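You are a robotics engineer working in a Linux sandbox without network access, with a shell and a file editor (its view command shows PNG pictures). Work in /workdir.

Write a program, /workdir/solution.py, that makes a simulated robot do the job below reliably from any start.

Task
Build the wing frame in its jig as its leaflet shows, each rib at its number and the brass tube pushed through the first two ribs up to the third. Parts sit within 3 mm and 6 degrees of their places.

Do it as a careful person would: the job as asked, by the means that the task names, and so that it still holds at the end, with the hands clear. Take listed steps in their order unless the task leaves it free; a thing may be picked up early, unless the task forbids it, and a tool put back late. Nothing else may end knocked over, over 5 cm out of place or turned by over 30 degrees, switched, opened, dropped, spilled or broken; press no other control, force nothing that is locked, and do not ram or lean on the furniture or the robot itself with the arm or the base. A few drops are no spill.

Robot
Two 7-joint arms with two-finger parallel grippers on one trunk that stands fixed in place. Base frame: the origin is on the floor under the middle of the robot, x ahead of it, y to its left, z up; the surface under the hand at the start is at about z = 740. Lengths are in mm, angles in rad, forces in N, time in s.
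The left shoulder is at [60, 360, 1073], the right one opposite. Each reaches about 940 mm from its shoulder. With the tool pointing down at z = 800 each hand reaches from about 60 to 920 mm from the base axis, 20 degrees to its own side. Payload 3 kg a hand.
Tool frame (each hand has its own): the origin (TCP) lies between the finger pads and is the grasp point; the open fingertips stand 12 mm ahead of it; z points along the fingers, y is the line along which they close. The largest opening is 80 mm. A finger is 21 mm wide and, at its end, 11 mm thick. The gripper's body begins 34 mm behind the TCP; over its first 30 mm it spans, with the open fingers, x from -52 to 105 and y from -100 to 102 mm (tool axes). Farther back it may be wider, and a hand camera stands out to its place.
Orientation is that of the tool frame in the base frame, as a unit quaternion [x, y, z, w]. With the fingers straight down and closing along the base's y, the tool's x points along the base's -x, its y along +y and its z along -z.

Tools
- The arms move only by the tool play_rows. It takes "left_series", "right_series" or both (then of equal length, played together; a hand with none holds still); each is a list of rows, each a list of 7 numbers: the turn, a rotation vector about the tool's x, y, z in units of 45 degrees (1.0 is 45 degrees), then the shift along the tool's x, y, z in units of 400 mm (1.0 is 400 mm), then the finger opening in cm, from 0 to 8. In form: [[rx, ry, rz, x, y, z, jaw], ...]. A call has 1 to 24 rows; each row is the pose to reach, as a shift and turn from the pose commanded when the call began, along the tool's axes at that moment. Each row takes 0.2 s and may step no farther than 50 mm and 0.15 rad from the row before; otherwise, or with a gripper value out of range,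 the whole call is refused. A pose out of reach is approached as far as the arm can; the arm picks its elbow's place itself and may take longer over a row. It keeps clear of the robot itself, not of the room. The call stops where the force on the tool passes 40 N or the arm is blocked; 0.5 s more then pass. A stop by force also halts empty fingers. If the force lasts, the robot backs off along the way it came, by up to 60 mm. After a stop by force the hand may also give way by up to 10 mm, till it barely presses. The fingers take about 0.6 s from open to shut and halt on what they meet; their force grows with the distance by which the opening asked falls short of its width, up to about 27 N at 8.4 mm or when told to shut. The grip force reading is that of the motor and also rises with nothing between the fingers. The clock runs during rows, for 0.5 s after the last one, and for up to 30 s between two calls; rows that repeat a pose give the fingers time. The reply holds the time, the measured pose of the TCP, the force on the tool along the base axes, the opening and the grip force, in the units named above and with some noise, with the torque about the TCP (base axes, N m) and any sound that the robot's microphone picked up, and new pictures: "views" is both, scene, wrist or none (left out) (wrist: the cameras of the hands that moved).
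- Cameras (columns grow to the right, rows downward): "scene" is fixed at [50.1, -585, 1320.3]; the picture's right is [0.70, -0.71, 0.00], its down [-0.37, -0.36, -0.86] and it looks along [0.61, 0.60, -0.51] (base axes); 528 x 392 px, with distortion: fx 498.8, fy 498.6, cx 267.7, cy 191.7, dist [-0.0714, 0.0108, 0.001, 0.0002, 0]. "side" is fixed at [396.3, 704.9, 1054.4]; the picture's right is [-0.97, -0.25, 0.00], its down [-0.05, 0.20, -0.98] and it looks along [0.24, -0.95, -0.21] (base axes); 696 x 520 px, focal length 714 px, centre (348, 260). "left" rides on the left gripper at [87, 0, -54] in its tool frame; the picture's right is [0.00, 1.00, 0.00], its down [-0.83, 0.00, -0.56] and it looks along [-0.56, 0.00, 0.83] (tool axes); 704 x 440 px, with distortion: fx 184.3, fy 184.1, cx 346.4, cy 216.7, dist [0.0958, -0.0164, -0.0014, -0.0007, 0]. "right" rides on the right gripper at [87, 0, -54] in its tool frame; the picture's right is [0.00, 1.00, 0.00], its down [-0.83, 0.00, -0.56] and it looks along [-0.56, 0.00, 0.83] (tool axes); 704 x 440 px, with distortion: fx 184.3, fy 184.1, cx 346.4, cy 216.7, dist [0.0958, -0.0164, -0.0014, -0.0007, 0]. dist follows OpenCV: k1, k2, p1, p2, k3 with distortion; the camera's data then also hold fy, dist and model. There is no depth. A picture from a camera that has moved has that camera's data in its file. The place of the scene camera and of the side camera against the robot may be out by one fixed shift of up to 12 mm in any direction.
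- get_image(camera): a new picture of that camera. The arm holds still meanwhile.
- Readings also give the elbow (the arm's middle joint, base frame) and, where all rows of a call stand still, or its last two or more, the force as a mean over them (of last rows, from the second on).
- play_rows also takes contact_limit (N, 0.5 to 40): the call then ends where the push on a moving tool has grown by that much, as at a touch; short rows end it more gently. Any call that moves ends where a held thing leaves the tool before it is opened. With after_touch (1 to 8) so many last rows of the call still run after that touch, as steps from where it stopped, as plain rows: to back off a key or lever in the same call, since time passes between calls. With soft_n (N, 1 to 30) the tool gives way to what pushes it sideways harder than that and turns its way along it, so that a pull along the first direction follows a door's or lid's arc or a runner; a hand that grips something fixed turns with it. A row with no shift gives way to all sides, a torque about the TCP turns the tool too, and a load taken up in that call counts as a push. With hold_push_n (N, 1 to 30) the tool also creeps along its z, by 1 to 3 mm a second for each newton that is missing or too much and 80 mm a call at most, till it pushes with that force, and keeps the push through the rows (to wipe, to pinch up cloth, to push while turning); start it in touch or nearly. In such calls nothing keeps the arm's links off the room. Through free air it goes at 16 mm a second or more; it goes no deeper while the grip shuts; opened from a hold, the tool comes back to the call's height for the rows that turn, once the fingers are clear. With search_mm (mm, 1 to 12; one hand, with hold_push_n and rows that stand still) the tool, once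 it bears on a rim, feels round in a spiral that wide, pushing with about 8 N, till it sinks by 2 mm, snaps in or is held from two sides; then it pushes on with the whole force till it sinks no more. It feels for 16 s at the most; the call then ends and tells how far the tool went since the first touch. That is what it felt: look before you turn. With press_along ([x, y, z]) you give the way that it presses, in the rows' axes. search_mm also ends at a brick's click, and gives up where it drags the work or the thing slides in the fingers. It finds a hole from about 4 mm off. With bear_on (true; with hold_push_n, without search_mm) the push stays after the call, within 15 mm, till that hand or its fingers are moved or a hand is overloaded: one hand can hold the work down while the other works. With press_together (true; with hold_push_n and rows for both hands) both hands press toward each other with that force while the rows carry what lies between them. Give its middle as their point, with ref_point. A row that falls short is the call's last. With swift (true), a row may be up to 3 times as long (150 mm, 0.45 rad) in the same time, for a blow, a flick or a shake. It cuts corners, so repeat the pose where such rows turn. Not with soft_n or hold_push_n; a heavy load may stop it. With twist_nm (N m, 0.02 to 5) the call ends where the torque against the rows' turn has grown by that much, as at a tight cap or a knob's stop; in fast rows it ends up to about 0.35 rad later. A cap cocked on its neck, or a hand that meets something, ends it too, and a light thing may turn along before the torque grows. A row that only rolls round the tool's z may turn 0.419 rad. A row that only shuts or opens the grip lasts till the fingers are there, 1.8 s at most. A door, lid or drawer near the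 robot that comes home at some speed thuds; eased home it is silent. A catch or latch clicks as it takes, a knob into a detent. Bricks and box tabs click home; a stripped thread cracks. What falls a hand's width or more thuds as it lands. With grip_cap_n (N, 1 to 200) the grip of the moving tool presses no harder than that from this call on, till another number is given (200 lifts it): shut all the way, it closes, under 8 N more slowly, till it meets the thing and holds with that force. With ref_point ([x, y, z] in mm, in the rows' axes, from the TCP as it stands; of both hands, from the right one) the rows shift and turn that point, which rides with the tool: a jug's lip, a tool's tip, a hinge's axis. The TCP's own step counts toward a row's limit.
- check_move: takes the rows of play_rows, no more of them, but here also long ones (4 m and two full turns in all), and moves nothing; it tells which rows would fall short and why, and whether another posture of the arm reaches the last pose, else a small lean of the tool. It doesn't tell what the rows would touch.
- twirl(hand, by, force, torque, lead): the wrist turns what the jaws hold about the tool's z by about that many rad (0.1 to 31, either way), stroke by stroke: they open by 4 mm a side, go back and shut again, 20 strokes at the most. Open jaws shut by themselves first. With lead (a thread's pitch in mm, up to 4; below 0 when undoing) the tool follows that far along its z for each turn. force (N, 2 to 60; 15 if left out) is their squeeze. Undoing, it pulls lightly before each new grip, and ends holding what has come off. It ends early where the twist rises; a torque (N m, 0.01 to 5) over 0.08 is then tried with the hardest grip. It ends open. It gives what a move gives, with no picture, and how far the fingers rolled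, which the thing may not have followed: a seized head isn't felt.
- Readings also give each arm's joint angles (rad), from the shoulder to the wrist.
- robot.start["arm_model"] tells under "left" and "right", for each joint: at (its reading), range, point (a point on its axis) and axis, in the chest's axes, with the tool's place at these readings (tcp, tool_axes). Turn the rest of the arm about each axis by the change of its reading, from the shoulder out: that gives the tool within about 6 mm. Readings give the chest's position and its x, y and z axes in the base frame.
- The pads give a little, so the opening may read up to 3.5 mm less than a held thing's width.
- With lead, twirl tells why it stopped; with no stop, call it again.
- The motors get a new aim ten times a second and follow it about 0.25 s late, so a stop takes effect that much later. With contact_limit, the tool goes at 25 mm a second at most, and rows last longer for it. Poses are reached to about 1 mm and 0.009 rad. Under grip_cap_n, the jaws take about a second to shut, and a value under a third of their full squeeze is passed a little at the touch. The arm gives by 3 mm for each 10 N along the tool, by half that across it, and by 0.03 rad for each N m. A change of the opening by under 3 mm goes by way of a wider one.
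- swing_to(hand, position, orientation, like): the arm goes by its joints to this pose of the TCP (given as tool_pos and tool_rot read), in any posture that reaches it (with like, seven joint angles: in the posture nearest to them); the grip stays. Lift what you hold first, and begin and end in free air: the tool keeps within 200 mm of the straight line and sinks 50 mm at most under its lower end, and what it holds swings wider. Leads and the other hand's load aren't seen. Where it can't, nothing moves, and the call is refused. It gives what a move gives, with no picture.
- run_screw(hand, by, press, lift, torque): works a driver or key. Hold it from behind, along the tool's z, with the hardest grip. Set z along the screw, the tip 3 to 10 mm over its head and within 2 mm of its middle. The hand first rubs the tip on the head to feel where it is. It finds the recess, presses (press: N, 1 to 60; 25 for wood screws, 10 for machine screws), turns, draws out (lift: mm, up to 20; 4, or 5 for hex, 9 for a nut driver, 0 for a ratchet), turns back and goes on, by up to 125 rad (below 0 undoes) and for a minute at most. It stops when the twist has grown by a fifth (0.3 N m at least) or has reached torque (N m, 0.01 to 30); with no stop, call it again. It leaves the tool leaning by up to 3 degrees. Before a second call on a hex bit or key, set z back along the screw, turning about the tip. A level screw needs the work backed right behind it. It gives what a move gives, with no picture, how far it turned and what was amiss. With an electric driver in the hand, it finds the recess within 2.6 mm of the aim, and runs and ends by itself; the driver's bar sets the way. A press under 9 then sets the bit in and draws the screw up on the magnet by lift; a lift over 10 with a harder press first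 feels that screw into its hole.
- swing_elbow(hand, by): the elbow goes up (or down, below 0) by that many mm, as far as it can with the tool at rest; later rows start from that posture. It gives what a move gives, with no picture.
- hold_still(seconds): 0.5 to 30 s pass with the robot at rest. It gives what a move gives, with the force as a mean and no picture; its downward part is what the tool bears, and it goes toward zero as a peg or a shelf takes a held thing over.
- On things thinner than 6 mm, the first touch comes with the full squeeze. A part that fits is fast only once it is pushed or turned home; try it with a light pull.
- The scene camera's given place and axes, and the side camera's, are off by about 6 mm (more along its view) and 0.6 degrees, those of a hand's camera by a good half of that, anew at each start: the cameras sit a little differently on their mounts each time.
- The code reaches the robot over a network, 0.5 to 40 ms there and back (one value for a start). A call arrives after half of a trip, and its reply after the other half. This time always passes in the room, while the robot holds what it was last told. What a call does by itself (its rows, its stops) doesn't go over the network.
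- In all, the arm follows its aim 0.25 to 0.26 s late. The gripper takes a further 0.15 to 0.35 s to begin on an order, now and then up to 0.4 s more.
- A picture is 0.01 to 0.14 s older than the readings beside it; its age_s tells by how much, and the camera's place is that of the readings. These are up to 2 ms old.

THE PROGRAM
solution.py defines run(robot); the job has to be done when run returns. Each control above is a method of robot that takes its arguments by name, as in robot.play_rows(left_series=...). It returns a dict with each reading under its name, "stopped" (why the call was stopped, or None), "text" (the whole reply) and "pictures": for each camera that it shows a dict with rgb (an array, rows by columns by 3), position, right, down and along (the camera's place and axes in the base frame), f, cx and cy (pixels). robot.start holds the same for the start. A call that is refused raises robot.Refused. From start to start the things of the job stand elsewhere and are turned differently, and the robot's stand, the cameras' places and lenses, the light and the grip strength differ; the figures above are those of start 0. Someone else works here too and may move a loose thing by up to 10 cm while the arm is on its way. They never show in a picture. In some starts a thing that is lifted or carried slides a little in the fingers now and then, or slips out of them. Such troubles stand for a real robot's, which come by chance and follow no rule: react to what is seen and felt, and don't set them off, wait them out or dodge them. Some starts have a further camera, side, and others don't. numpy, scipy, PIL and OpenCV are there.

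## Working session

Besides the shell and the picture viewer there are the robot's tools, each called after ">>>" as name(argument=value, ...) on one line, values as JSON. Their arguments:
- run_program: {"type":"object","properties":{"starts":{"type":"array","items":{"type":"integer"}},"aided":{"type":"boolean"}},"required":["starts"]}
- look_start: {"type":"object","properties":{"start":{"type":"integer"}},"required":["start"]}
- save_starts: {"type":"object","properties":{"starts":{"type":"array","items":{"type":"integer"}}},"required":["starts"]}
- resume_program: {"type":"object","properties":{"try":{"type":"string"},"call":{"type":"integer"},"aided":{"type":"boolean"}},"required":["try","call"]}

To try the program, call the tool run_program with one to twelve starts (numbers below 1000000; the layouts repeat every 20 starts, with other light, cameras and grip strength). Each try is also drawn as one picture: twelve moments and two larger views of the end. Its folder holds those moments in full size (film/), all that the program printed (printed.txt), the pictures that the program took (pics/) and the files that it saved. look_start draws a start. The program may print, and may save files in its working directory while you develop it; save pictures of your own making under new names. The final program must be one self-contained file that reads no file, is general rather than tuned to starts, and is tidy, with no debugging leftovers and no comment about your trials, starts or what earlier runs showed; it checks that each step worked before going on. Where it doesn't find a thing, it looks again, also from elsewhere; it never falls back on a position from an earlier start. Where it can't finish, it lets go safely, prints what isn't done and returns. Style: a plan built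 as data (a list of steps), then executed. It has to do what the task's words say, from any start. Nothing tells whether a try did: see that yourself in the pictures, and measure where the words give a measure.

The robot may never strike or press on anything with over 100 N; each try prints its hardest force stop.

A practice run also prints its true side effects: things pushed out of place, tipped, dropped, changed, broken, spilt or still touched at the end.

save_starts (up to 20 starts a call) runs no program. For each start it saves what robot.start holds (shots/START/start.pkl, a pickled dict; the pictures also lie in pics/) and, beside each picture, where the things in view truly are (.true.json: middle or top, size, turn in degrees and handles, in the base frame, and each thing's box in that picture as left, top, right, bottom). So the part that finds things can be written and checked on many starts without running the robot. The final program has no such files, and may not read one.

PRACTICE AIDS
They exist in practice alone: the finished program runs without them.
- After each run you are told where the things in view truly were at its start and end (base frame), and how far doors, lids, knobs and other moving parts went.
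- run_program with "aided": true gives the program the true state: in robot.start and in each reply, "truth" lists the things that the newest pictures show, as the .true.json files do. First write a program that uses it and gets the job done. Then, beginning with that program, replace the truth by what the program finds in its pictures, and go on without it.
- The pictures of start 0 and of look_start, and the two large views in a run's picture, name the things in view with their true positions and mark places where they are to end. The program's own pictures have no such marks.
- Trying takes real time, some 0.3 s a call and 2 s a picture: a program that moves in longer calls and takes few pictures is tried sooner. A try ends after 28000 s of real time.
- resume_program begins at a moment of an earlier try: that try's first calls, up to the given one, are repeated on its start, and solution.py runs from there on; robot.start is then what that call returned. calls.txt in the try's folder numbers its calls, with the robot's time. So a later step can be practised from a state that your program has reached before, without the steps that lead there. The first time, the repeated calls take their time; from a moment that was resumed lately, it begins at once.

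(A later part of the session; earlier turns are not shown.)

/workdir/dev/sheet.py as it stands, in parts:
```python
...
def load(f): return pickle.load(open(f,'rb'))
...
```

```bash
cd /workdir && cat dev/fitdims.py dev/ba.py dev/t8.py dev/t9.py dev/t10.py dev/geo.py dev/rect.py; cat solution.py
```

```text
import sys; sys.path.insert(0,'dev'); sys.path.insert(0,'src')
from a_geometry import *
from geo import proj,ray,Rc
from t1 import toframe
from base import Rz
import pickle
from PIL import Image
from scipy.optimize import least_squares
def bind(pieces,sh):
    # express samples as (a,b,t) on the stacked corners
    C=np.vstack(pieces); out=[]; off=0; pairs=[]
    for p in pieces:
        pairs+=[(off+a,off+b) for a,b in itertools.combinations(range(len(p)),2)]; off+=len(p)
    pairs=np.array(pairs); A=C[pairs[:,0]]; E=C[pairs[:,1]]-A; L=np.linalg.norm(E,axis=1); U=E/L[:,None]
    for p,t in zip(sh.points,sh.tangents):
        s=np.sum((p-A)*U,1); d=np.linalg.norm(p-A-s[:,None]*U,axis=1)+(1-U@t)*10+(s<0)+(s>L)+L*1e-7
        i=d.argmin(); out.append((*pairs[i],s[i]/L[i]))
    o=np.array(out); return o[:,0].astype(int),o[:,1].astype(int),o[:,2:]
def measure(p,sh,chan,rng,others=(),bgtest=None):
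    o=p['position']; v=sh.points-o; f=np.einsum('ijk,ik->ij',sh.normals,unit(v))
    c=v@Rc(p).T
    idx=np.flatnonzero((f[:,0]*f[:,1]<0)&(c[:,2]>10)&(np.hypot(c[:,0],c[:,1])<1.9*c[:,2]))
    X=sh.points[idx]; uv=proj(p,X); t=unit(proj(p,X+sh.tangents[idx]*0.05)-uv); n=np.c_[-t[:,1],t[:,0]]
    out=sh.normals[idx,0]*abs(f[idx,1:2])+sh.normals[idx,1]*abs(f[idx,0:1])
    n*=np.sign(np.sum((proj(p,X+unit(out)*0.05)-uv)*n,1))[:,None]
    ok=(uv[:,0]>8)&(uv[:,0]<696)&(uv[:,1]>8)&(uv[:,1]<378)&~((uv[:,1]>268)&(abs(abs(uv[:,0]-350)-130)<65))
    idx,X,uv,n=idx[ok],X[ok],uv[ok],n[ok]
    if not len(idx): return idx,uv,n,uv
    d=np.linalg.norm(X-o,axis=1)
    hi=sh.hit(o,ray(p,uv-0.05*n)); ok=(hi>d-0.7)&np.isfinite(sh.hit(o,ray(p,uv-1.5*n)))&np.isinf(sh.hit(o,ray(p,uv+0.3*n)))&np.isinf(sh.hit(o,ray(p,uv+2.5*n)))
    for s2,same in others:
        for k in (-2,2):
            h=s2.hit(o,ray(p,uv+k*n)); ok&=(h>d-1)&~(same&np.isfinite(h)&(k>0))
    idx,uv,n=idx[ok],uv[ok],n[ok]
    s=np.arange(-rng-4,rng+4.01,0.25); P=uv[:,None]+n[:,None]*s[:,None]
    g=p['rgb'].astype(float)@chan
    pr=map_coordinates(g,[P[...,1],P[...,0]],order=1); r=-gaussian_filter1d(pr,3,axis=1,order=1)*4; r[:,abs(s)>rng]=-1e3
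    k=r.argmax(1); a=np.arange(len(k)); y0,y1,y2=r[a,k-1],r[a,k],r[a,k+1]
    off=s[k]+0.125*(y0-y2)/(y0-2*y1+y2-1e-9); good=(y0>-100)&(y2>-100)&(y1>bgtest)
    return idx[good],(uv+n*off[:,None])[good],n[good],uv
def fitdims(build,P,free,views,chan,thr,rngs=(5,3,2,2),others=(),prior=1.0):
    P=dict(P); bias=0
    for rng in rngs:
        pcs=build(P); sh=Shape(pcs); a,b,t=bind(pcs,sh)
        M=[measure(p,sh,np.array(chan),rng,others,thr) for p in views]
        v0=np.array([P[k] for k in free]+[bias])
        def res(v):
            C=np.vstack(build({**P,**dict(zip(free,v))})); X=C[a]*(1-t)+C[b]*t
            return np.concatenate([np.sum((proj(p,X[i])-uv)*n,1)+v[-1] for p,(i,uv,n,_) in zip(views,M)]+[(v-v0)*prior*0.3])
        s=least_squares(res,v0,loss='cauchy',f_scale=rng/6); P.update(zip(free,s.x)); bias=s.x[-1]
        sd=np.sqrt(np.diag(np.linalg.pinv(s.jac.T@s.jac)))*0.3
        print(rng,len(s.fun),round(np.median(abs(s.fun))*1.48,3),'bias',round(bias,2))
    print(', '.join(f'{k}={P[k]:.2f}'+('?' if e>0.15 else '') for k,e in zip(free,sd)))
    return P,M
def overlay(p,m,sc=2):
    im=cv2.resize((255*(p['rgb']/255.)**0.7).astype(np.uint8),None,fx=sc,fy=sc,interpolation=cv2.INTER_CUBIC)
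    for u in m[3]: cv2.circle(im,tuple(np.round((u+.5)*sc-.5).astype(int)),1,(255,0,0),-1)
    return im[::-1,::-1]
import sys; sys.path.insert(0,'dev')
from t1 import *
import glob
from scipy.ndimage import map_coordinates, gaussian_filter1d
from scipy.optimize import least_squares
np.set_printoptions(precision=3,suppress=True,linewidth=160)
def fix(p,d):
    q=dict(p); C=Rc(p).T
    q['position']=p['position']+C@d[:3]; C2=C@Rot.from_rotvec(d[3:6]/100).as_matrix()
    q['right'],q['down'],q['along']=C2.T
    return q
MP=np.array([87.,0,-53.4]); MR=Rot.from_rotvec([-0.4651,-0.4669,1.5196]).as_matrix()
def fromtool(d):
    q=dict(d['pic']); C=Rc(q).T; R=C@MR.T
    q['position']=d['p']+R@MP; return q
# lines: (a, b, kind) offsets are free parameters
RY=160-44*np.arange(7)
lines=[]
for i,y in enumerate(RY): lines.append(([-60+1.5*i,y],[62-6.2*i,y],0))
lines+=[([-29.5,130],[-29.5,-130],0),([-37.5,130],[-37.5,-130],0)]
lines+=[([92.5,175],[92.5,-175],1),([-92.5,-175],[-92.5,175],1),([-85,183],[85,183],1),([85,-183],[-85,-183],1)]
S=[];T=[];KIND=[];ID=[]
for i,(a,b,k) in enumerate(lines):
    a=np.array(a+[0.]);b=np.array(b+[0.]);n=int(np.linalg.norm(b-a)/2)
    for t in np.linspace(0,1,n): S.append(a+(b-a)*t);T.append((b-a)/np.linalg.norm(b-a));KIND.append(k);ID.append(i)
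S,T,KIND,ID=map(np.array,(S,T,KIND,ID)); N=np.cross([0,0,1.],T)
def world(x,idx):
    return (S[idx]+N[idx]*x[10:][ID[idx]][:,None])@Rz(x[9]).T+x[6:9]
def measure(p,x,rng):
    q=fix(p,x); idx=np.arange(len(S)); X=world(x,idx); A=Rz(x[9])
    c=(X-q['position'])@Rc(q).T
    uv=proj(q,X); t=proj(q,X+T@A.T*0.1)-uv; t/=np.linalg.norm(t,axis=1,keepdims=True); n=np.c_[-t[:,1],t[:,0]]
    sc=np.sum((proj(q,X+N@A.T*0.1)-uv)*n,1)*10; n*=np.sign(sc)[:,None]; sc=abs(sc)
    ok=(c[:,2]>20)&(np.hypot(c[:,0],c[:,1])<2*c[:,2])&(uv[:,0]>10)&(uv[:,0]<694)&(uv[:,1]>10)&(uv[:,1]<375)&(sc>0.5)&(sc<4)
    idx,uv,n,sc=idx[ok],uv[ok],n[ok],sc[ok]
    s=np.arange(-rng-8,rng+8.01,0.25); P=uv[:,None]+n[:,None]*s[:,None]
    g=p['rgb'].astype(float); 
    pr=map_coordinates(g[...,0],[P[...,1],P[...,0]],order=1); pb=map_coordinates(g[...,2],[P[...,1],P[...,0]],order=1)
    pg=map_coordinates(g[...,1],[P[...,1],P[...,0]],order=1)
    lum=0.3*pr+0.6*pg+0.1*pb
    r0=gaussian_filter1d(lum,7,axis=1,order=2)*49; r1=-gaussian_filter1d(lum,4,axis=1,order=1)*4
    r=np.where(KIND[idx][:,None]==0,r0,r1); r[:,abs(s)>rng]=-1e3
    k=r.argmax(1); a=np.arange(len(k)); y0,y1,y2=r[a,k-1],r[a,k],r[a,k+1]
    off=s[k]+0.25*0.5*(y0-y2)/(y0-2*y1+y2-1e-9)
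    l,rr=lum[a,k-20],lum[a,k+20]
    good=(y0>-100)&(y2>-100)&np.where(KIND[idx]==0,(y1>2)&(abs(l-rr)<0.1*(l+rr)/2)&(l>90),(y1>8)&(pr[a,k+10]>pb[a,k+10]+10)&(l>100))
    return idx[good],(uv+n*off[:,None])[good],n[good]
def solve(pics,x,free,rngs=(12,6,3,2)):
    for rng in rngs:
        M=[measure(p,x,rng) for p in pics]
        def res(v,split=False):
            y=x.copy(); y[free]=v
            r=[np.sum((proj(fix(p,y),world(y,i))-uv)*n,1) for p,(i,uv,n) in zip(pics,M)]
            return r if split else np.concatenate(r)
        s=least_squares(res,x[free],loss='cauchy',f_scale=rng/6); x=x.copy(); x[free]=s.x
        print(rng,len(s.fun),np.median(abs(s.fun))*1.48,x)
    return x,M
if __name__=='__main__':
    Ds=[pickle.load(open(f,'rb')) for f in sorted(glob.glob('runs/003_start0/j*.pkl'))]
    for src in ('tool','cam'):
        pics=[d['pic'] if src=='cam' else fromtool(d) for d in Ds]
        x=np.r_[0,0,0,0,0,0,575,-191,750,7,np.zeros(len(lines))]
        x[0]=3.5
        x,M=solve(pics,x,np.arange(10),(12,6))
        x,M=solve(pics,x,np.r_[0:10,11:17,18:23],(4,3,2))
        # per view pose
        out=[]
        for p,(i,uv,n) in zip(pics,M):
            q=fix(p,x); X=world(x,i)
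            s=least_squares(lambda v:np.r_[np.sum((proj(fix(q,v),X)-uv)*n,1),v*0.2],np.zeros(6),loss='cauchy',f_scale=0.3)
            print(len(i),Rc(q).T@s.x[:3],s.x[3:],np.median(abs(s.fun))*1.48); out.append(toframe(fix(q,s.x),Rz(x[9]),np.r_[x[6:8],0]))
    pickle.dump((x,out),open('dev/jigviews.pkl','wb'))
from fitdims import *
def build(P):
    g=lambda k:P[k]; out=[]
    def cradle(T,half,th,wall,floor,top,ch,cw):
        out.append(apply(T,box((-half-wall,half+wall),(-th,th),(754.2,floor))))
        for s in (-1,1):
            out.append(apply(T,prism([(s*half,floor),(s*(half+wall),floor),(s*(half+wall),top),(s*(half+cw),top),(s*half,top-ch)],(-th,th))))
    for k in range(7):
        for x in (g('xf'),g('xr')): cradle(pose((x,g('y1')-g('pitch')*k,0),z=90),g('fh'),g('ft'),g('fw'),g('ff'),g('ftop'),g('fch'),g('fcw'))
    for y in (g('ya'),g('yb'),g('yc')):
        for n in 'lst':
            cradle(pose((g(n+'x')+g(n+'s')*(y-160)/44,y,0),z=-np.degrees(np.arctan(g(n+'s')/44))),g(n+'h'),g('st_'),g('sw'),g('sf'),g(n+'top'),g('sch'),g('scw'))
    for n in 'lst':
        out.append(apply(pose((g(n+'sx'),g(n+'sy'),0),z=-np.degrees(np.arctan(g(n+'s')/44))*g('rot')),box((-g('stw'),g('stw')),(-g('stt'),g('stt')),(754.2,g(n+'stop')))))
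    out.append(box((g('px0'),g('px1')),(g('py0'),g('py1')),(754.2,g('pz'))))
    return out
P=dict(xf=-50,xr=14.5,y1=160,pitch=44,fh=2.4,ft=3,fw=3.2,ff=767,ftop=775,fch=2,fcw=1.6,ya=138,yb=50,yc=-82,lx=-73.5,ls=-2,lh=4.5,sx=-33.5,ss=0,sh=4.5,tx=71,ts=6,th=8.5,st_=3,sw=3,sf=767,ltop=772.5,stop=772.5,ttop=772.5,sch=2,scw=1.6,
 lsx=-73.5,ssx=-33.5,tsx=72.5,lsy=168,ssy=168,tsy=168,stw=4.5,stt=2,lstop=776,sstop=787,tstop=775,rot=0,px0=-48,px1=16,py0=-152,py1=-136,pz=767)
P['stop_']=0
x,V=pickle.load(open('dev/jigviews.pkl','rb')); W=pickle.load(open('dev/W.pkl','rb'))
import ba
def refine(p):
    xx=x.copy(); xx[:6]=0; xx[6:8]=0; xx[9]=0
    for r in (4,2):
        i,uv,n=ba.measure(p,xx,r); X=ba.world(xx,i)
        s=least_squares(lambda v:np.r_[np.sum((proj(ba.fix(p,v),X)-uv)*n,1),v*1.0],np.zeros(6),loss='cauchy',f_scale=0.3); p=ba.fix(p,s.x)
    return p
V=V+[refine(toframe(W[k],Rz(6.7),np.r_[573.9,-190.9,0])) for k in ('4l00','4l01','4l02','4l03','4l04','4l05','4l06','4j17')]
pickle.dump(V,open('dev/V.pkl','wb'))
free=[k for k in P if k!='stop_']
P,M=fitdims(build,P,free,V,[-.3,-.6,-.1],20,(6,4,2,2))
Image.fromarray(np.vstack([overlay(V[i],M[i])[200:] for i in (19,23)])).save('pics/o.png')
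from fitdims import *
W=pickle.load(open('dev/W.pkl','rb')); V=pickle.load(open('dev/V.pkl','rb'))
WARM=[1,0,-1]
# ribs
order=[4,2,6,0,3,5,1]
def rib(P,k):
    g=lambda k:P[k]
    n=-(36-2*k)+g('dn'); t=96-6*k+g('dt'); w=(-g('th'),g('th')); h=g('nh')
    A=[(n+1.2,0),(n,1.2),(n,g('hn'))]+[(n+(-h-n)*f,g(a)) for f,a in ((.25,'a1'),(.6,'a2'))]+[(-h,g('ht')),(-h,0)]
    B=[(h,0),(h,g('ht2'))]+[(h+(t-h)*f,g(a)) for f,a in ((.27,'b1'),(.6,'b2'))]+[(t,g('htl')),(t,1.2),(t-1.2,0)]
    return [prism(A,w),box((-h-1,h+1),w,(g('w0'),g('w1'))),prism(B,w)]
def holder(P):
    T=pose((P['hx'],P['hy'],740),z=P['ha']); out=[box((-110,110),(-43,43),(0,5))]
    for y in (-32.5,30):
        out.append(box((-106,106),(y-4.5,y+4.5),(5,12)))
        for s in range(7):
            for d in (-1,1): out.append(box((32*s-96+d*2.5,32*s-96+d*6),(y-4.5,y+4.5),(12,19)))
    return [apply(T,p) for p in out]
def build(P):
    out=[]
    for s,k in enumerate(order):
        T=pose((P['hx'],P['hy'],0),z=P['ha'])@pose((P['pitch']*(s-3)+P[f'dx{s}'],-15.5+P[f'dy{s}'],P['z']),z=90)
        out+=[apply(T,p) for p in rib(P,k)]
    return out
P=dict(hx=637.3,hy=80,ha=-6,z=752,pitch=32,dn=0,dt=0,th=2,nh=4.4,hn=10,a1=14,a2=18,ht=20.2,ht2=20.3,b1=18.5,b2=13,htl=5,w0=6.2,w1=14)
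for s in range(7): P[f'dx{s}']=0;P[f'dy{s}']=0
views=[W[k] for k in W if k[1]=='h' or k=='4t12']
P,M=fitdims(build,P,[k for k in P if k not in('pitch','dx3','dy3')],views,WARM,8,(8,5,3,2,2),others=[(Shape(holder(P)),False)])
ks=[k for k in W if k[1]=='h' or k=='4t12']
ims=[overlay(views[i],M[i])[300:] for i in (ks.index('3h32'),ks.index('4h08'))]
Image.fromarray(np.vstack(ims)).save('pics/o.png')
# strips
def build(P):
    g=lambda k:P[k]; out=[]
    c=g('c');c2=g('c2')
    sp=[(-4+c,0),(-4,c),(-4,6-c2),(-4+c2,6),(4-c2,6),(4,6-c2),(4,c),(4-c,0)]
    secs=[sp,sp,[(-3,0),(4,0),(4,10),(0,8.7),(-3,6.8),(-4,3.5),(-4,1.2)],[(-8,0),(8,0),(8,1.9),(-8,5.5)]]
    for i,s in enumerate(secs): out.append(apply(pose((g(f'x{i}'),g(f'y{i}'),g('z')),z=g('a')),prism(s,(-g(f'l{i}'),g(f'l{i}')))))
    L=g('tl'); out.append(apply(pose((g('tx'),g('ty'),g('z')+4),z=g('a')),np.vstack([prism(circle(g('r')),(-L+g('tc'),L-g('tc'))),prism(circle(g('r2')),(-L,L))])))
    return out
P=dict(c=.8,c2=.5,z=758,a=0,x0=750,x1=773,x2=796,x3=823,tx=727,ty=-170,tl=50,r=4,r2=3,tc=2)
for i in range(4): P[f'y{i}']=-170;P[f'l{i}']=147
views=[W[k] for k in W if k[1]=='r']
P,M=fitdims(build,P,list(P),views,WARM,8,(6,4,2,2))
from fitdims import *
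from geo import tri
from rect import rect,save
W=pickle.load(open('dev/W.pkl','rb')); V=pickle.load(open('dev/V.pkl','rb'))
WARM=[1,0,-1]
def block(P):
    g=lambda k:P[k]; pts=[]
    prof=[(0.02,0),(0,3),(0,10),(0.14,17),(0.31,19.5),(0.515,19),(1,3),(1,0)]
    for i in range(4):
        n,t,s,x=g(f'n{i}'),g(f't{i}'),g(f's{i}'),g(f'x{i}')
        pts+=[(x,n+(t-n)*f,z*s) for f,z in prof]
    return np.array(pts)
def build(P): return [apply(pose((P['x'],P['y'],740),z=P['a']),block(P))]
P=dict(x=796,y=156,a=8,n0=-51.7,t0=51.5,s0=1,x0=-15,n1=-47,t1=48,s1=.9,x1=1.5,n2=-36,t2=37,s2=.62,x2=12,n3=-27,t3=28,s3=.4,x3=15)
ks=['4t09','4t10','4t11','4t12','4t13','3h39','3h40','3h41']; views=[W[k] for k in ks]
P,M=fitdims(build,P,[k for k in P if k not in('x0','n0')],views,WARM,8,(8,5,3,2,2,2),prior=.3)
print({k:round(v,2) for k,v in P.items()})
Tf=lambda p:toframe(p,Rz(P['a']),np.array([P['x'],P['y'],0]))
for y0,z0 in ((15.5,754),(-19.5,758)):
    obs=[]
    for p in views:
        q=Tf(p); uv=proj(q,[-2,y0,z0]); g=q['rgb'].astype(float)@[.3,.6,.1]
        r=int(np.linalg.norm(proj(q,[-2,y0+5,z0])-uv))+3; u,v=np.round(uv).astype(int); w=g[v-r:v+r+1,u-r:u+r+1]
        m=(w<0.8*np.percentile(w,70)).astype(np.uint8); n,l,st,c=cv2.connectedComponentsWithStats(m)
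        i=1+np.argmin(np.linalg.norm(c[1:]-r,axis=1)); obs.append((q,c[i]+[u-r,v-r]))
    obs=[obs[i] for i in (1,2,4,5,6,7)]
    X=tri(obs); print(X,[np.round(proj(q,X)-uv,1) for q,uv in obs])
ex,ey,ez=np.eye(3)
Hf=lambda p:toframe(p,Rz(-5.77),np.array([636.65,79.84,0]))
save([[overlay(views[i],M[i])[380:780,350:1050] for i in (1,3)],[overlay(views[i],M[i])[380:780,350:1050] for i in (4,7)],
 [rect(V[33],[0,-143.7,0],ex,ez,(-42,10),(782,762),14),rect(V[13],[-33.5,0,0],ey,ez,(-132,-155),(782,762),14),rect(Hf(W['4h08']),[-2,0,0],ey,ez,(14,-14),(772,750),12)]])
import numpy as np, cv2, pickle
def K(p): return np.array([[p['f'],0,p['cx']],[0,p.get('fy',p['f']),p['cy']],[0,0,1.]])
def D(p): return np.array(p.get('dist',np.zeros(5)),float)
def Rc(p): return np.array([p['right'],p['down'],p['along']],float)
def proj(p,X):
    X=np.asarray(X,float); c=(X-p['position'])@Rc(p).T
    x=c[...,0]/c[...,2]; y=c[...,1]/c[...,2]; k1,k2,p1,p2,k3=D(p); r2=x*x+y*y
    g=1+r2*(k1+r2*(k2+r2*k3))
    u=x*g+2*p1*x*y+p2*(r2+2*x*x); v=y*g+p1*(r2+2*y*y)+2*p2*x*y
    return np.stack([u*p['f']+p['cx'],v*p.get('fy',p['f'])+p['cy']],-1)
def ray(p,uv):
    uv=np.asarray(uv,float).reshape(-1,1,2)
    n=cv2.undistortPointsIter(uv,K(p),D(p),None,None,(3,100,1e-9)).reshape(-1,2)
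    d=np.c_[n,np.ones(len(n))]@Rc(p); return d/np.linalg.norm(d,axis=1,keepdims=True)
def onz(p,uv,z):
    d=ray(p,uv); return p['position']+d*((z-p['position'][2])/d[:,2:3])
def tri(obs):
    A=np.zeros((3,3));b=np.zeros(3)
    for p,uv in obs:
        d=ray(p,uv)[0]; M=np.eye(3)-np.outer(d,d); A+=M; b+=M@p['position']
    return np.linalg.solve(A,b)
from ba import *
def rect(p,o,u,v,ur,vr,s,st=5,gain=True):
    o,u,v=map(lambda a:np.array(a,float),(o,u,v))
    sg=np.sign(ur[1]-ur[0]); us=np.arange(ur[0],ur[1],sg/s); sv=np.sign(vr[1]-vr[0]); vs=np.arange(vr[0],vr[1],sv/s)
    X=o+us[None,:,None]*u+vs[:,None,None]*v
    uv=proj(p,X).astype(np.float32); c=(X-p['position'])@Rc(p).T
    uv[(c[...,2]<1)|(np.hypot(c[...,0],c[...,1])>2.2*c[...,2])]=-10
    im=cv2.remap(p['rgb'],uv[...,0],uv[...,1],cv2.INTER_CUBIC)
    if gain: im=(255*(im/255.)**0.55).astype(np.uint8)
    ov=im.copy()
    for a in range(int(np.ceil(min(ur)/st)*st),int(max(ur))+1,st):
        c=int(round(abs(a-ur[0])*s)); cv2.line(ov,(c,0),(c,9999),(255,0,0),1); cv2.putText(im,str(a),(c+2,11),0,0.38,(255,0,0),1);cv2.putText(ov,str(a),(c+2,11),0,0.38,(255,0,0),1)
    for a in range(int(np.ceil(min(vr)/st)*st),int(max(vr))+1,st):
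        r=int(round(abs(a-vr[0])*s)); cv2.line(ov,(0,r),(9999,r),(255,0,0),1); cv2.putText(im,str(a),(2,r-2),0,0.38,(255,0,0),1);cv2.putText(ov,str(a),(2,r-2),0,0.38,(255,0,0),1)
    return cv2.addWeighted(im,0.7,ov,0.3,0)
def save(rows,f='pics/o.png'):
    R=[]
    for r in rows:
        h=max(i.shape[0] for i in r); R.append(np.hstack([np.pad(i,((0,h-i.shape[0]),(0,4),(0,0))) for i in r]))
    w=max(i.shape[1] for i in R); Image.fromarray(np.vstack([np.pad(i,((0,4),(0,w-i.shape[1]),(0,0))) for i in R])).save(f)
x,V=pickle.load(open('dev/jigviews.pkl','rb'))
import numpy as np, pickle, json
from scipy.spatial.transform import Rotation as Rot
np.set_printoptions(precision=2,suppress=True)
DOWN = np.array([[-1.,0,0],[0,1,0],[0,0,-1]])
def Rz(a): return Rot.from_euler('z',a,degrees=True).as_matrix()
def Ry(a): return Rot.from_euler('y',a,degrees=True).as_matrix()
def Rx(a): return Rot.from_euler('x',a,degrees=True).as_matrix()
def O(yaw,lean=0,roll=0): return Rz(yaw)@Ry(-lean)@Rx(roll)@DOWN
CAMP=np.array([87.,0,-54])
class Arm:
    def __init__(s, robot, name):
        s.r=robot; s.n=name; s.jaw=min(80,robot.start[name+'_finger_gap']); s.upd(robot.start); s.cp,s.cR=s.p,s.R
    def upd(s,rep):
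        s.rep=rep
        s.p=np.array(rep[s.n+'_tool_pos'],float); s.R=Rot.from_quat(rep[s.n+'_tool_rot']).as_matrix()
        s.F=np.array(rep[s.n+'_ft_force']); s.gap=rep[s.n+'_finger_gap']
    def rows(s,wps,step=45.,ang=0.14):
        rows=[]; pa,Ra=s.cp,s.cR
        for p,R,j in wps:
            p=np.array(p,float)
            rv=Rot.from_matrix(Ra.T@R).as_rotvec()
            n=max(1,int(np.ceil(max(np.linalg.norm(p-pa)/step,np.linalg.norm(rv)/ang))))
            for i in range(1,n+1):
                rows.append((pa+(p-pa)*i/n, Ra@Rot.from_rotvec(rv*i/n).as_matrix(), j))
            pa,Ra=p,R
        return rows
    def play(s,rows,**kw):
        while rows:
            ch,rows=rows[:20],rows[20:]
            ser=[list(Rot.from_matrix(s.cR.T@R).as_rotvec()/(np.pi/4))+list(s.cR.T@(p-s.cp)/400)+[j/10] for p,R,j in ch]
            ser=[[float(x) for x in r] for r in ser]
            rep=s.r.play_rows(**{s.n+'_series':ser},**kw); s.upd(rep); s.jaw=ch[-1][2]; s.cp,s.cR=ch[-1][:2]
            if rep['stopped']:
                print('STOP',rep['stopped']); s.cp,s.cR=s.p,s.R; break
        return s.rep
    def go(s,p,R=None,j=None,step=45.,hold=0,**kw):
        R=s.cR if R is None else R; j=s.jaw if j is None else j
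        rows=s.rows([(p,R,j)],step)
        return s.play(rows+rows[-1:]*hold,**kw)
    def err(s): return s.p-s.cp, np.degrees(Rot.from_matrix(s.R@s.cR.T).as_rotvec())
    def cam(s,c,R,**kw):
        return s.go(np.array(c)-R@CAMP,R,**kw)
    def shot(s,name=None):
        rep=s.r.get_image(camera=s.n); pic=rep['pictures'][s.n]
        if name: pickle.dump(dict(pic=pic,p=s.p,R=s.R,cp=s.cp,cR=s.cR,hand=s.n,q=s.rep[s.n+'_joint angles'],truth=rep.get('truth'),keys=list(rep)),open(name+'.pkl','wb'))
        return pic
def run(robot):
    L=Arm(robot,'left'); R=Arm(robot,'right')
    J=np.array([574,-191,0.]); A=Rz(7)
    k=[0]
    def view(H,c,o,name):
        H.cam(c,o,hold=2); print(name,k[0],H.cp,*H.err()); H.shot(f'{name}{k[0]:02d}'); k[0]+=1
    R.go([500,-520,1000])
    L.go([600,0,950])
    view(L,J+A@[0,100,915],O(7,-30),'l')
    view(L,J+A@[-100,100,830],O(7,25),'l')
    view(L,J+A@[-20,150,865],O(7,0),'l')
    L.go([600,-100,900],O(-83))
    view(L,J+A@[0,200,830],O(-83,20),'l')
    view(L,J+A@[0,120,900],O(-83,-20),'l')
    L.go([600,-100,900],O(-83))
    view(L,J+A@[-50,195,797],O(-83,40),'l')
    view(L,J+A@[70,195,797],O(-83,40),'l')
    L.go([600,0,900],O(-20))
    H=np.array([637,80,0.]); B=Rz(-6)
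    L.cam(H+B@[-140,-15,850],O(-6,45))
    view(L,H+B@[-135,-15,775],O(-6,48),'h')
    L.cam(H+B@[-140,-15,850],O(-6,45))
    view(L,H+B@[-30,0,803],O(-6,32),'h')
    L.go([780,156,880],O(8,20))
    view(L,[745,170,790],O(8,35),'t')
    view(L,[745,130,800],O(8,30),'t')
    L.go([760,156,900],O(8,0))
    view(L,[790,156,880],O(8,0),'t')
    L.go([700,156,900],O(-82))
    L.cam([780,250,850],O(-82,40))
    view(L,[785,245,780],O(-82,42),'t')
    L.cam([780,250,850],O(-82,40))
    L.go([700,156,920],O(-90))
    L.go([700,156,920],O(-180))
    view(L,[850,156,880],O(-172,10),'t')
    L.go([650,200,950],O(-90))
    L.go([500,400,1000],O(0))
    R.go([600,-350,950],O(90))
    R.cam([775,-350,860],O(90,40))
    view(R,[775,-352,778],O(90,45),'r')
    view(R,[740,-350,778],O(90,45),'r')
    R.cam([727,-250,860],O(90,40))
    view(R,[727,-250,792],O(90,40),'r')
    R.cam([727,-250,900],O(90,20))
    R.go([600,-250,900],O(97,20))
    view(R,J+A@[-15,-195,800],O(97,40),'j')
    R.go([600,-250,900],O(90))
    p=R.cp.copy()
    for i in list(range(1,9))+list(range(7,-9,-1)):
        R.go(p+[0.25*i,0,0]); print(0.25*i,R.p-p)
    for i in list(range(1,9))+list(range(7,-9,-1)):
        R.go(p+[0,0.25*i,0]); print(0.25*i,R.p-p)
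    for j in (40,20,16,12,10,8,4,0):
        R.go(p,j=j,hold=4); print(j,R.gap,R.rep['right_grip_force'],R.rep['time'])
        if j in (12,0): R.shot(f'g{j}')
    print(R.rep['text'])
```

View /workdir/start0/pics/000_scene.png

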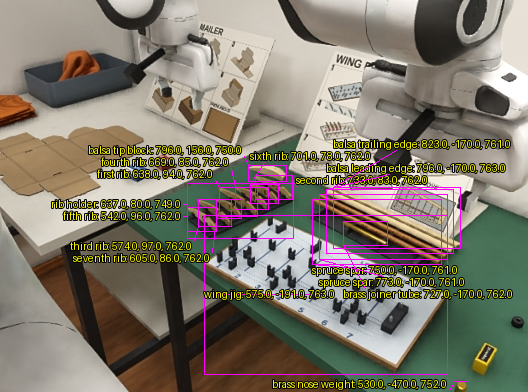

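```bash
cd /workdir && ls pics runs/002_start0 runs/003_start0 runs/004_start0 && head -60 all.txt && cat shots/0/pics/000_scene.true.json | head -c 2500; cat dev/sheet.py
```

```text
pics:
jig10.png
jig6.png
jig7.png
jig8.png
jig9.png
layouts.png
leaf0.png
leaf1.png
leaf2.png
leaf3.png
leaf4.png
leaf5.png
o.png
s0_left.png
s0_right.png
s0_scene.png
s0_side.png
sheet.png

runs/002_start0:
calls.txt
film
film.png
jig10.pkl
jig6.pkl
jig7.pkl
jig8.pkl
jig9.pkl
leaf0.pkl
leaf1.pkl
leaf2.pkl
leaf3.pkl
leaf4.pkl
leaf5.pkl
pics
printed.txt
solution.py

runs/003_start0:
calls.txt
film
film.png
h31.pkl
h32.pkl
h33.pkl
h34.pkl
h35.pkl
h36.pkl
h37.pkl
h38.pkl
h39.pkl
h40.pkl
h41.pkl
h42.pkl
j00.pkl
j01.pkl
j02.pkl
j03.pkl
j04.pkl
j05.pkl
j06.pkl
j07.pkl
j08.pkl
j09.pkl
j10.pkl
j11.pkl
j12.pkl
j13.pkl
j14.pkl
j15.pkl
j16.pkl
j17.pkl
j18.pkl
j19.pkl
j20.pkl
j21.pkl
j22.pkl
j23.pkl
j24.pkl
j25.pkl
pics
printed.txt
r26.pkl
r27.pkl
r28.pkl
r29.pkl
r30.pkl
solution.py

runs/004_start0:
calls.txt
film
film.png
g0.pkl
g12.pkl
h07.pkl
h08.pkl
j17.pkl
l00.pkl
l01.pkl
l02.pkl
l03.pkl
l04.pkl
l05.pkl
l06.pkl
pics
printed.txt
r14.pkl
r15.pkl
r16.pkl
solution.py
t09.pkl
t10.pkl
t11.pkl
t12.pkl
t13.pkl
===== 0 [571.4, 175.8, 984.9] [519.7, -371.7, 1037.0] [0.1, -0.0, 1073.3] ['scene', 'right', 'left', 'side'] 184.3 (440, 704, 3) [  50.1 -585.  1320.3]
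   balsa leading edge [796.0, -170.0, 763.0] [294.0, 8.0, 10.0] -90.0 [758.0, 768.0]
   balsa tip block [796.0, 156.0, 750.0] [30.0, 103.0, 20.0] 8.0 [740.0, 760.0]
   balsa trailing edge [823.0, -170.0, 761.0] [294.0, 16.0, 6.0] -90.0 [758.0, 763.0]
   brass joiner tube [727.0, -170.0, 762.0] [100.0, 8.0, 8.0] -90.0 [758.0, 766.0]
   brass nose weight [530.0, -470.0, 752.0] [14.0, 14.0, 24.0] -90.0 [740.0, 764.0]
   fifth rib [542.0, 96.0, 762.0] [4.0, 100.0, 20.0] -6.0 [752.0, 772.0]
   first rib [638.0, 94.0, 762.0] [4.0, 132.0, 20.0] -6.0 [752.0, 772.0]
   fourth rib [669.0, 85.0, 762.0] [4.0, 108.0, 20.0] -6.0 [752.0, 772.0]
   rib holder [637.0, 80.0, 749.0] [220.0, 86.0, 19.0] -6.0 [740.0, 759.0]
   second rib [733.0, 83.0, 762.0] [4.0, 124.0, 20.0] -6.0 [752.0, 772.0]
   seventh rib [605.0, 86.0, 762.0] [4.0, 84.0, 20.0] -6.0 [752.0, 772.0]
   sixth rib [701.0, 78.0, 762.0] [4.0, 92.0, 20.0] -6.0 [752.0, 772.0]
   spruce spar [750.0, -170.0, 761.0] [294.0, 8.0, 6.0] -90.0 [758.0, 764.0]
   spruce spar [773.0, -170.0, 761.0] [294.0, 8.0, 6.0] -90.0 [758.0, 764.0]
   third rib [574.0, 97.0, 762.0] [4.0, 116.0, 20.0] -6.0 [752.0, 772.0]
   wing jig [575.0, -191.0, 763.0] [374.0, 192.0, 47.0] -83.0 [740.0, 787.0]
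===== 1 [570.3, 304.3, 1029.9] [591.0, -246.8, 1032.8] [-0.0, -0.0, 1073.1] ['scene', 'right', 'left', 'side'] 184.3 (440, 704, 3) [ 938.4 -403.1 1552.4]
   balsa leading edge [846.0, -70.0, 763.0] [294.0, 8.0, 10.0] -90.0 [758.0, 768.0]
   balsa tip block [823.0, 250.0, 750.0] [30.0, 103.0, 20.0] 17.0 [740.0, 760.0]
   balsa trailing edge [873.0, -70.0, 761.0] [294.0, 16.0, 6.0] -90.0 [758.0, 763.0]
   brass joiner tube [755.0, -15.0, 744.0] [100.0, 8.0, 8.0] 91.0 [740.0, 748.0]
   brass nose weight [580.0, -370.0, 752.0] [14.0, 14.0, 24.0] -90.0 [740.0, 764.0]
   fifth rib [542.0, 237.0, 762.0] [4.0, 100.0, 20.0] -8.0 [752.0, 772.0]
   first rib [638.0, 231.0, 762.0] [4.0, 132.0, 20.0] -8.0 [752.0, 772.0]
   fourth rib [669.0, 221.0, 762.0] [4.0, 108.0, 20.0] -8.0 [752.0, 772.0]
   rib holder [636.0, 216.0, 749.0] [220.0, 86.0, 19.0] -8.0 [740.0, 759.0]
   second rib [733.0, 216.0, 762.0] [4.0, 124.0, 20.0] -8.0 [752.0, 772.0]
   seventh rib [605.0, 224.0, 762.0] [4.0, 84.0, 20.0] -8.0 [752.0, 772.0]
   sixth rib [700.0, 212.0, 762.0] [4.0, 92.0, 20.0] -8.0 [752.0, 772.0]
   spruce spar [800.0, -70.0, 761.0] [294.0, 8.0, 6.0] -90.0 [758.0, 764.0]
   spruce spar [823.0, -70.0, 761.0] [294.0, 8.0, 6.0] -90.0 [758.0, 764.0]
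   third rib [574.0, 236.0, 762.0] [4.0, 116.0, 20.0] -8.0 [752.0, 772.0]
   wing jig [639.0, -70.0, 763.0] [374.0, 192.0, 47.0] -90.0 [740.0, 787.0]
===== 2 [480.9, 63.8, 1014.4] [469.5, -287.2, 982.8] [0.1, -0.1, 1073.0] ['scene', 'right', 'left', 'side'] 184.3 (440, 704, 3) [ 570.8  548.7 1417.1]
   balsa leading edge [746.0, -220.0, 763.0] [294.0, 8.0, 10.0] -90.0 [758.0, 768.0]
   balsa tip block [721.0, 39.0, 750.0] [30.0, 103.0, 20.0] -15.0 [740.0, 760.0]
   balsa trailing edge [773.0, -220.0, 761.0] [294.0, 16.0, 6.0] -90.0 [758.0, 763.0]
   brass joiner tube [677.0, -220.0, 762.0] [100.0, 8.0, 8.0] -90.0 [758.0, 766.0]
   brass nose weight [480.0, -520.0, 752.0] [14.0, 14.0, 24.0] -90.0 [740.0, 764.0]
   fifth rib [447.0, 112.0, 762.0] [4.0, 100.0, 20.0] -16.0 [752.0, 772.0]
   first rib [542.0, 94.0, 762.0] [4.0, 132.0, 20.0] -16.0 [752.0, 772.0]
   fourth rib [571.0, 79.0, 762.0] [4.0, 108.0, 20.0] -16.0 [752.0, 772.0]
   rib holder [538.0, 79.0, 749.0] [220.0, 86.0, 19.0] -16.0 [740.0, 759.0]
   second rib [634.0, 66.0, 762.0] [4.0, 124.0, 20.0] -16.0 [752.0, 772.0]
   seventh rib [508.0, 91.0, 762.0] [4.0, 84.0, 20.0] -16.0 [752.0, 772.0]
   sixth rib [601.0, 67.0, 762.0] [4.0, 92.0, 20.0] -16.0 [752.0, 772.0]
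   spruce spar [700.0, -220.0, 761.0] [294.0, 8.0, 6.0] -90.0 [758.0, 764.0]
   spruce spar [723.0, -220.0, 761.0] [294.0, 8.0, 6.0] -90.0 [758.0, 764.0]
   third rib [479.0, 107.0, 762.0] [4.0, 116.0, 20.0] -16.0 [752.0, 772.0]
   wing jig [539.0, -220.0, 763.0] [374.0, 192.0, 47.0] -90.0 [740.0, 787.0]
===== 3 [612.3, 258.6, 1062.4] [646.2, -250.2, 1057.9] [-0.1, 0.0, 1072.9] ['scene', 'right', 'left', 'side'] 184.3 (440, 704, 3) [ 916.5  614.8 1335.6]
   balsa leading edge [831.0, -109.0, 763.0] [294.0, 8.0, 10.0] -90.0 [758.0, 768.0]
   balsa tip block [809.0, 211.0, 750.0] [30.0, 103.0, 20.0] 21.0 [740.0, 760.0]
   balsa trailing edge [858.0, -109.0, 761.0] [294.0, 16.0, 6.0] -90.0 [758.0, 763.0]
   brass joiner tube [762.0, -108.0, 762.0] [100.0, 8.0, 8.0] -90.0 [758.0, 766.0]
   fifth rib [550.0, 208.0, 762.0] [4.0, 100.0, 20.0] -10.0 [752.0, 772.0]
   first rib [646.0, 199.0, 762.0] [4.0, 132.0, 20.0] -10.0 [752.0, 772.0]
   fourth rib [676.0, 187.0, 762.0] [4.0, 108.0, 20.0] -10.0 [752.0, 772.0]
   rib holder [643.0, 184.0, 749.0] [220.0, 86.0, 19.0] -10.0 [740.0, 759.0]
{"time_s": 0.0, "things": [{"name": "wing jig", "centre": [575.0, -191.0, 763.0], "size": [374.0, 192.0, 47.0], "yaw": -83.0, "tilt": 0, "foot_top_z": [740.0, 787.0], "box": [204, 215, 447, 374]}, {"name": "first rib", "centre": [638.0, 94.0, 762.0], "size": [4.0, 132.0, 20.0], "yaw": -6.0, "tilt": 0, "foot_top_z": [752.0, 772.0], "box": [219, 187, 257, 216]}, {"name": "second rib", "centre": [733.0, 83.0, 762.0], "size": [4.0, 124.0, 20.0], "yaw": -6.0, "tilt": 0, "foot_top_z": [752.0, 772.0], "box": [255, 175, 292, 199]}, {"name": "third rib", "centre": [574.0, 97.0, 762.0], "size": [4.0, 116.0, 20.0], "yaw": -6.0, "tilt": 0, "foot_top_z": [752.0, 772.0], "box": [198, 199, 231, 226]}, {"name":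 "fourth rib", "centre": [669.0, 85.0, 762.0], "size": [4.0, 108.0, 20.0], "yaw": -6.0, "tilt": 0, "foot_top_z": [752.0, 772.0], "box": [235, 187, 268, 209]}, {"name": "fifth rib", "centre": [542.0, 96.0, 762.0], "size": [4.0, 100.0, 20.0], "yaw": -6.0, "tilt": 0, "foot_top_z": [752.0, 772.0], "box": [187, 207, 216, 231]}, {"name": "sixth rib", "centre": [701.0, 78.0, 762.0], "size": [4.0, 92.0, 20.0], "yaw": -6.0, "tilt": 0, "foot_top_z": [752.0, 772.0], "box": [250, 184, 278, 203]}, {"name": "seventh rib", "centre": [605.0, 86.0, 762.0], "size": [4.0, 84.0, 20.0], "yaw": -6.0, "tilt": 0, "foot_top_z": [752.0, 772.0], "box": [216, 199, 241, 218]}, {"name": "spruce spar", "centre": [750.0, -170.0, 761.0], "size": [294.0, 8.0, 6.0], "yaw": -90.0, "tilt": 0, "foot_top_z": [758.0, 764.0], "box": [312, 199, 441, 264]}, {"name": "spruce spar", "centre": [773.0, -170.0, 761.0], "size": [294.0, 8.0, 6.0], "yaw": -90.0, "tilt": 0, "foot_top_z": [758.0, 764.0], "box": [319, 194, 447, 259]}, {"name": "balsa leading edge", "centre": [796.0, -170.0, 763.0], "size": [294.0, 8.0, 10.0], "yaw": -90.0, "tilt": 0, "foot_top_z": [758.0, 768.0], "box": [326, 189, 453, 253]}, {"name": "balsa trailing edge", "centre": [823.0, -170.0, 761.0], "size": [294.0, 16.0, 6.0], "yaw": -90.0, "tilt": 0, "foot_top_z": [758.0, 763.0], "box": [333, 187, 460, 248]}, {"name": "brass joiner tube", "centre": [727.0, -170.0, 762.0], "size": [100.0, 8.0, 8.0], "yaw": -90.0, "tilt": 0, "foot_top_z": [758.0, 766.0], "box": [343, 221, 387, 245]}, {"name": "balsa tip block", "centre": [796.0, 156.0, 750.0], "size": [30.0, 103.0, 20.0], "yaw": 8.0, "tilt": 0, "foot_top_z": [740.0, 760.0], "box": [248, 165, 286, 181]}, {"name": "rib holder", "centre": [637.0, 80.0, 749.0], "size": [220.0, 86.0, 19.0], "yaw": -6import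 sys,pickle,glob,cv2,numpy as np
from PIL import Image
def load(f): return pickle.load(open(f,'rb'))
def sheet(files,out,cols=2,scale=1.0):
    ims=[]
    for f in files:
        im=np.ascontiguousarray(load(f)['pic']['rgb'][::-1,::-1])
        im=cv2.resize(im,None,fx=scale,fy=scale,interpolation=cv2.INTER_CUBIC)
        cv2.putText(im,f.split('/')[-1],(5,20),0,0.7,(255,0,0),2); ims.append(im)
    while len(ims)%cols: ims.append(0*ims[0])
    Image.fromarray(np.vstack([np.hstack(ims[i:i+cols]) for i in range(0,len(ims),cols)])).save(out)
if __name__=='__main__':
    d=sys.argv[1]; sheet([f'{d}/{n}.pkl' for n in sys.argv[4:]],'pics/sheet.png',int(sys.argv[2]),float(sys.argv[3]))
```

```bash
cd /workdir && python dev/sheet.py runs/004_start0 2 1.0 l00 l02 h08 t10 r14 g12 && python - <<'E'
import json,pickle
for s in range(20):
    T={}
    import glob
    for f in glob.glob(f'shots/{s}/pics/*.true.json'):
        for t in json.load(open(f))['things']: T[t['name']+(str(t['centre'][0]) if 'spar' in t['name'] else '')]=t
    g=lambda n:(T[n]['centre'][:2],T[n]['yaw']) if n in T else None
    st=pickle.load(open(f'shots/{s}/start.pkl','rb'))
    print(s,'jig',g('wing jig'),'hold',g('rib holder'),'tip',g('balsa tip block'),'TE',g('balsa trailing edge'),'tube',g('brass joiner tube'),T['brass joiner tube']['centre'][2],T['brass joiner tube']['tilt'])
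E
```

```text
0 jig ([575.0, -191.0], -83.0) hold ([637.0, 80.0], -6.0) tip ([796.0, 156.0], 8.0) TE ([823.0, -170.0], -90.0) tube ([727.0, -170.0], -90.0) 762.0 0
1 jig ([639.0, -70.0], -90.0) hold ([636.0, 216.0], -8.0) tip ([823.0, 250.0], 17.0) TE ([873.0, -70.0], -90.0) tube ([755.0, -15.0], 91.0) 744.0 0
2 jig ([539.0, -220.0], -90.0) hold ([538.0, 79.0], -16.0) tip ([721.0, 39.0], -15.0) TE ([773.0, -220.0], -90.0) tube ([677.0, -220.0], -90.0) 762.0 0
3 jig ([639.0, -120.0], -90.0) hold ([643.0, 184.0], -10.0) tip ([809.0, 211.0], 21.0) TE ([858.0, -109.0], -90.0) tube ([762.0, -108.0], -90.0) 762.0 0
4 jig ([539.0, -170.0], -90.0) hold ([553.0, 155.0], 9.0) tip ([738.0, 89.0], -13.0) TE ([769.0, -174.0], -88.0) tube ([673.0, -177.0], -88.0) 762.0 0
5 jig ([589.0, -120.0], -90.0) hold None tip ([788.0, 216.0], -2.0) TE ([817.0, -130.0], -88.0) tube ([721.0, -134.0], -88.0) 762.0 0
6 jig ([539.0, -70.0], -90.0) hold ([550.0, 238.0], 1.0) tip ([720.0, 199.0], -17.0) TE ([764.0, -55.0], -92.0) tube ([668.0, -51.0], -92.0) 762.0 0
7 jig ([589.0, -170.0], -90.0) hold ([604.0, 130.0], -18.0) tip ([765.0, 101.0], 9.0) TE ([814.0, -177.0], -88.0) tube ([718.0, -181.0], -88.0) 762.0 0
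8 jig ([589.0, -120.0], -90.0) hold ([615.0, 189.0], 4.0) tip ([793.0, 183.0], 3.0) TE ([814.0, -101.0], -90.0) tube ([718.0, -80.0], 87.0) 760.0 13
9 jig ([589.0, -220.0], -90.0) hold None tip ([780.0, 89.0], 21.0) TE ([823.0, -220.0], -90.0) tube ([727.0, -220.0], -90.0) 762.0 0
10 jig ([589.0, -70.0], -90.0) hold None tip ([766.0, 167.0], 8.0) TE ([818.0, -58.0], -92.0) tube ([722.0, -55.0], -92.0) 762.0 0
11 jig ([589.0, -220.0], -90.0) hold None tip ([769.0, 108.0], -17.0) TE ([809.0, -216.0], -89.0) tube ([713.0, -217.0], -89.0) 762.0 0
12 jig ([639.0, -220.0], -90.0) hold ([669.0, 81.0], -16.0) tip ([852.0, 85.0], -3.0) TE ([861.0, -204.0], -92.0) tube ([765.0, -202.0], -92.0) 762.0 0
13 jig ([589.0, -170.0], -90.0) hold None tip ([770.0, 46.0], -5.0) TE ([823.0, -170.0], -90.0) tube ([714.0, -96.0], -104.0) 754.0 12
14 jig ([639.0, -120.0], -90.0) hold None tip ([830.0, 137.0], 13.0) TE ([870.0, -123.0], -91.0) tube ([774.0, -122.0], -91.0) 762.0 0
15 jig ([539.0, -120.0], -90.0) hold ([577.0, 159.0], 1.0) tip ([724.0, 203.0], 5.0) TE ([762.0, -117.0], -89.0) tube ([666.0, -119.0], -89.0) 762.0 0
16 jig ([639.0, -220.0], -90.0) hold ([675.0, 39.0], -1.0) tip ([842.0, 1.0], -10.0) TE ([873.0, -220.0], -90.0) tube ([755.0, -282.0], 86.0) 744.0 18
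17 jig ([539.0, -170.0], -90.0) hold ([550.0, 132.0], 20.0) tip ([729.0, 102.0], 3.0) TE ([767.0, -152.0], -91.0) tube ([671.0, -149.0], -91.0) 762.0 0
18 jig ([539.0, -120.0], -90.0) hold ([562.0, 174.0], -7.0) tip ([724.0, 183.0], 7.0) TE ([773.0, -120.0], -90.0) tube ([677.0, -120.0], -90.0) 762.0 0
19 jig ([639.0, -70.0], -90.0) hold None tip ([828.0, 266.0], -2.0) TE ([859.0, -67.0], -89.0) tube ([763.0, -68.0], -89.0) 762.0 0
```

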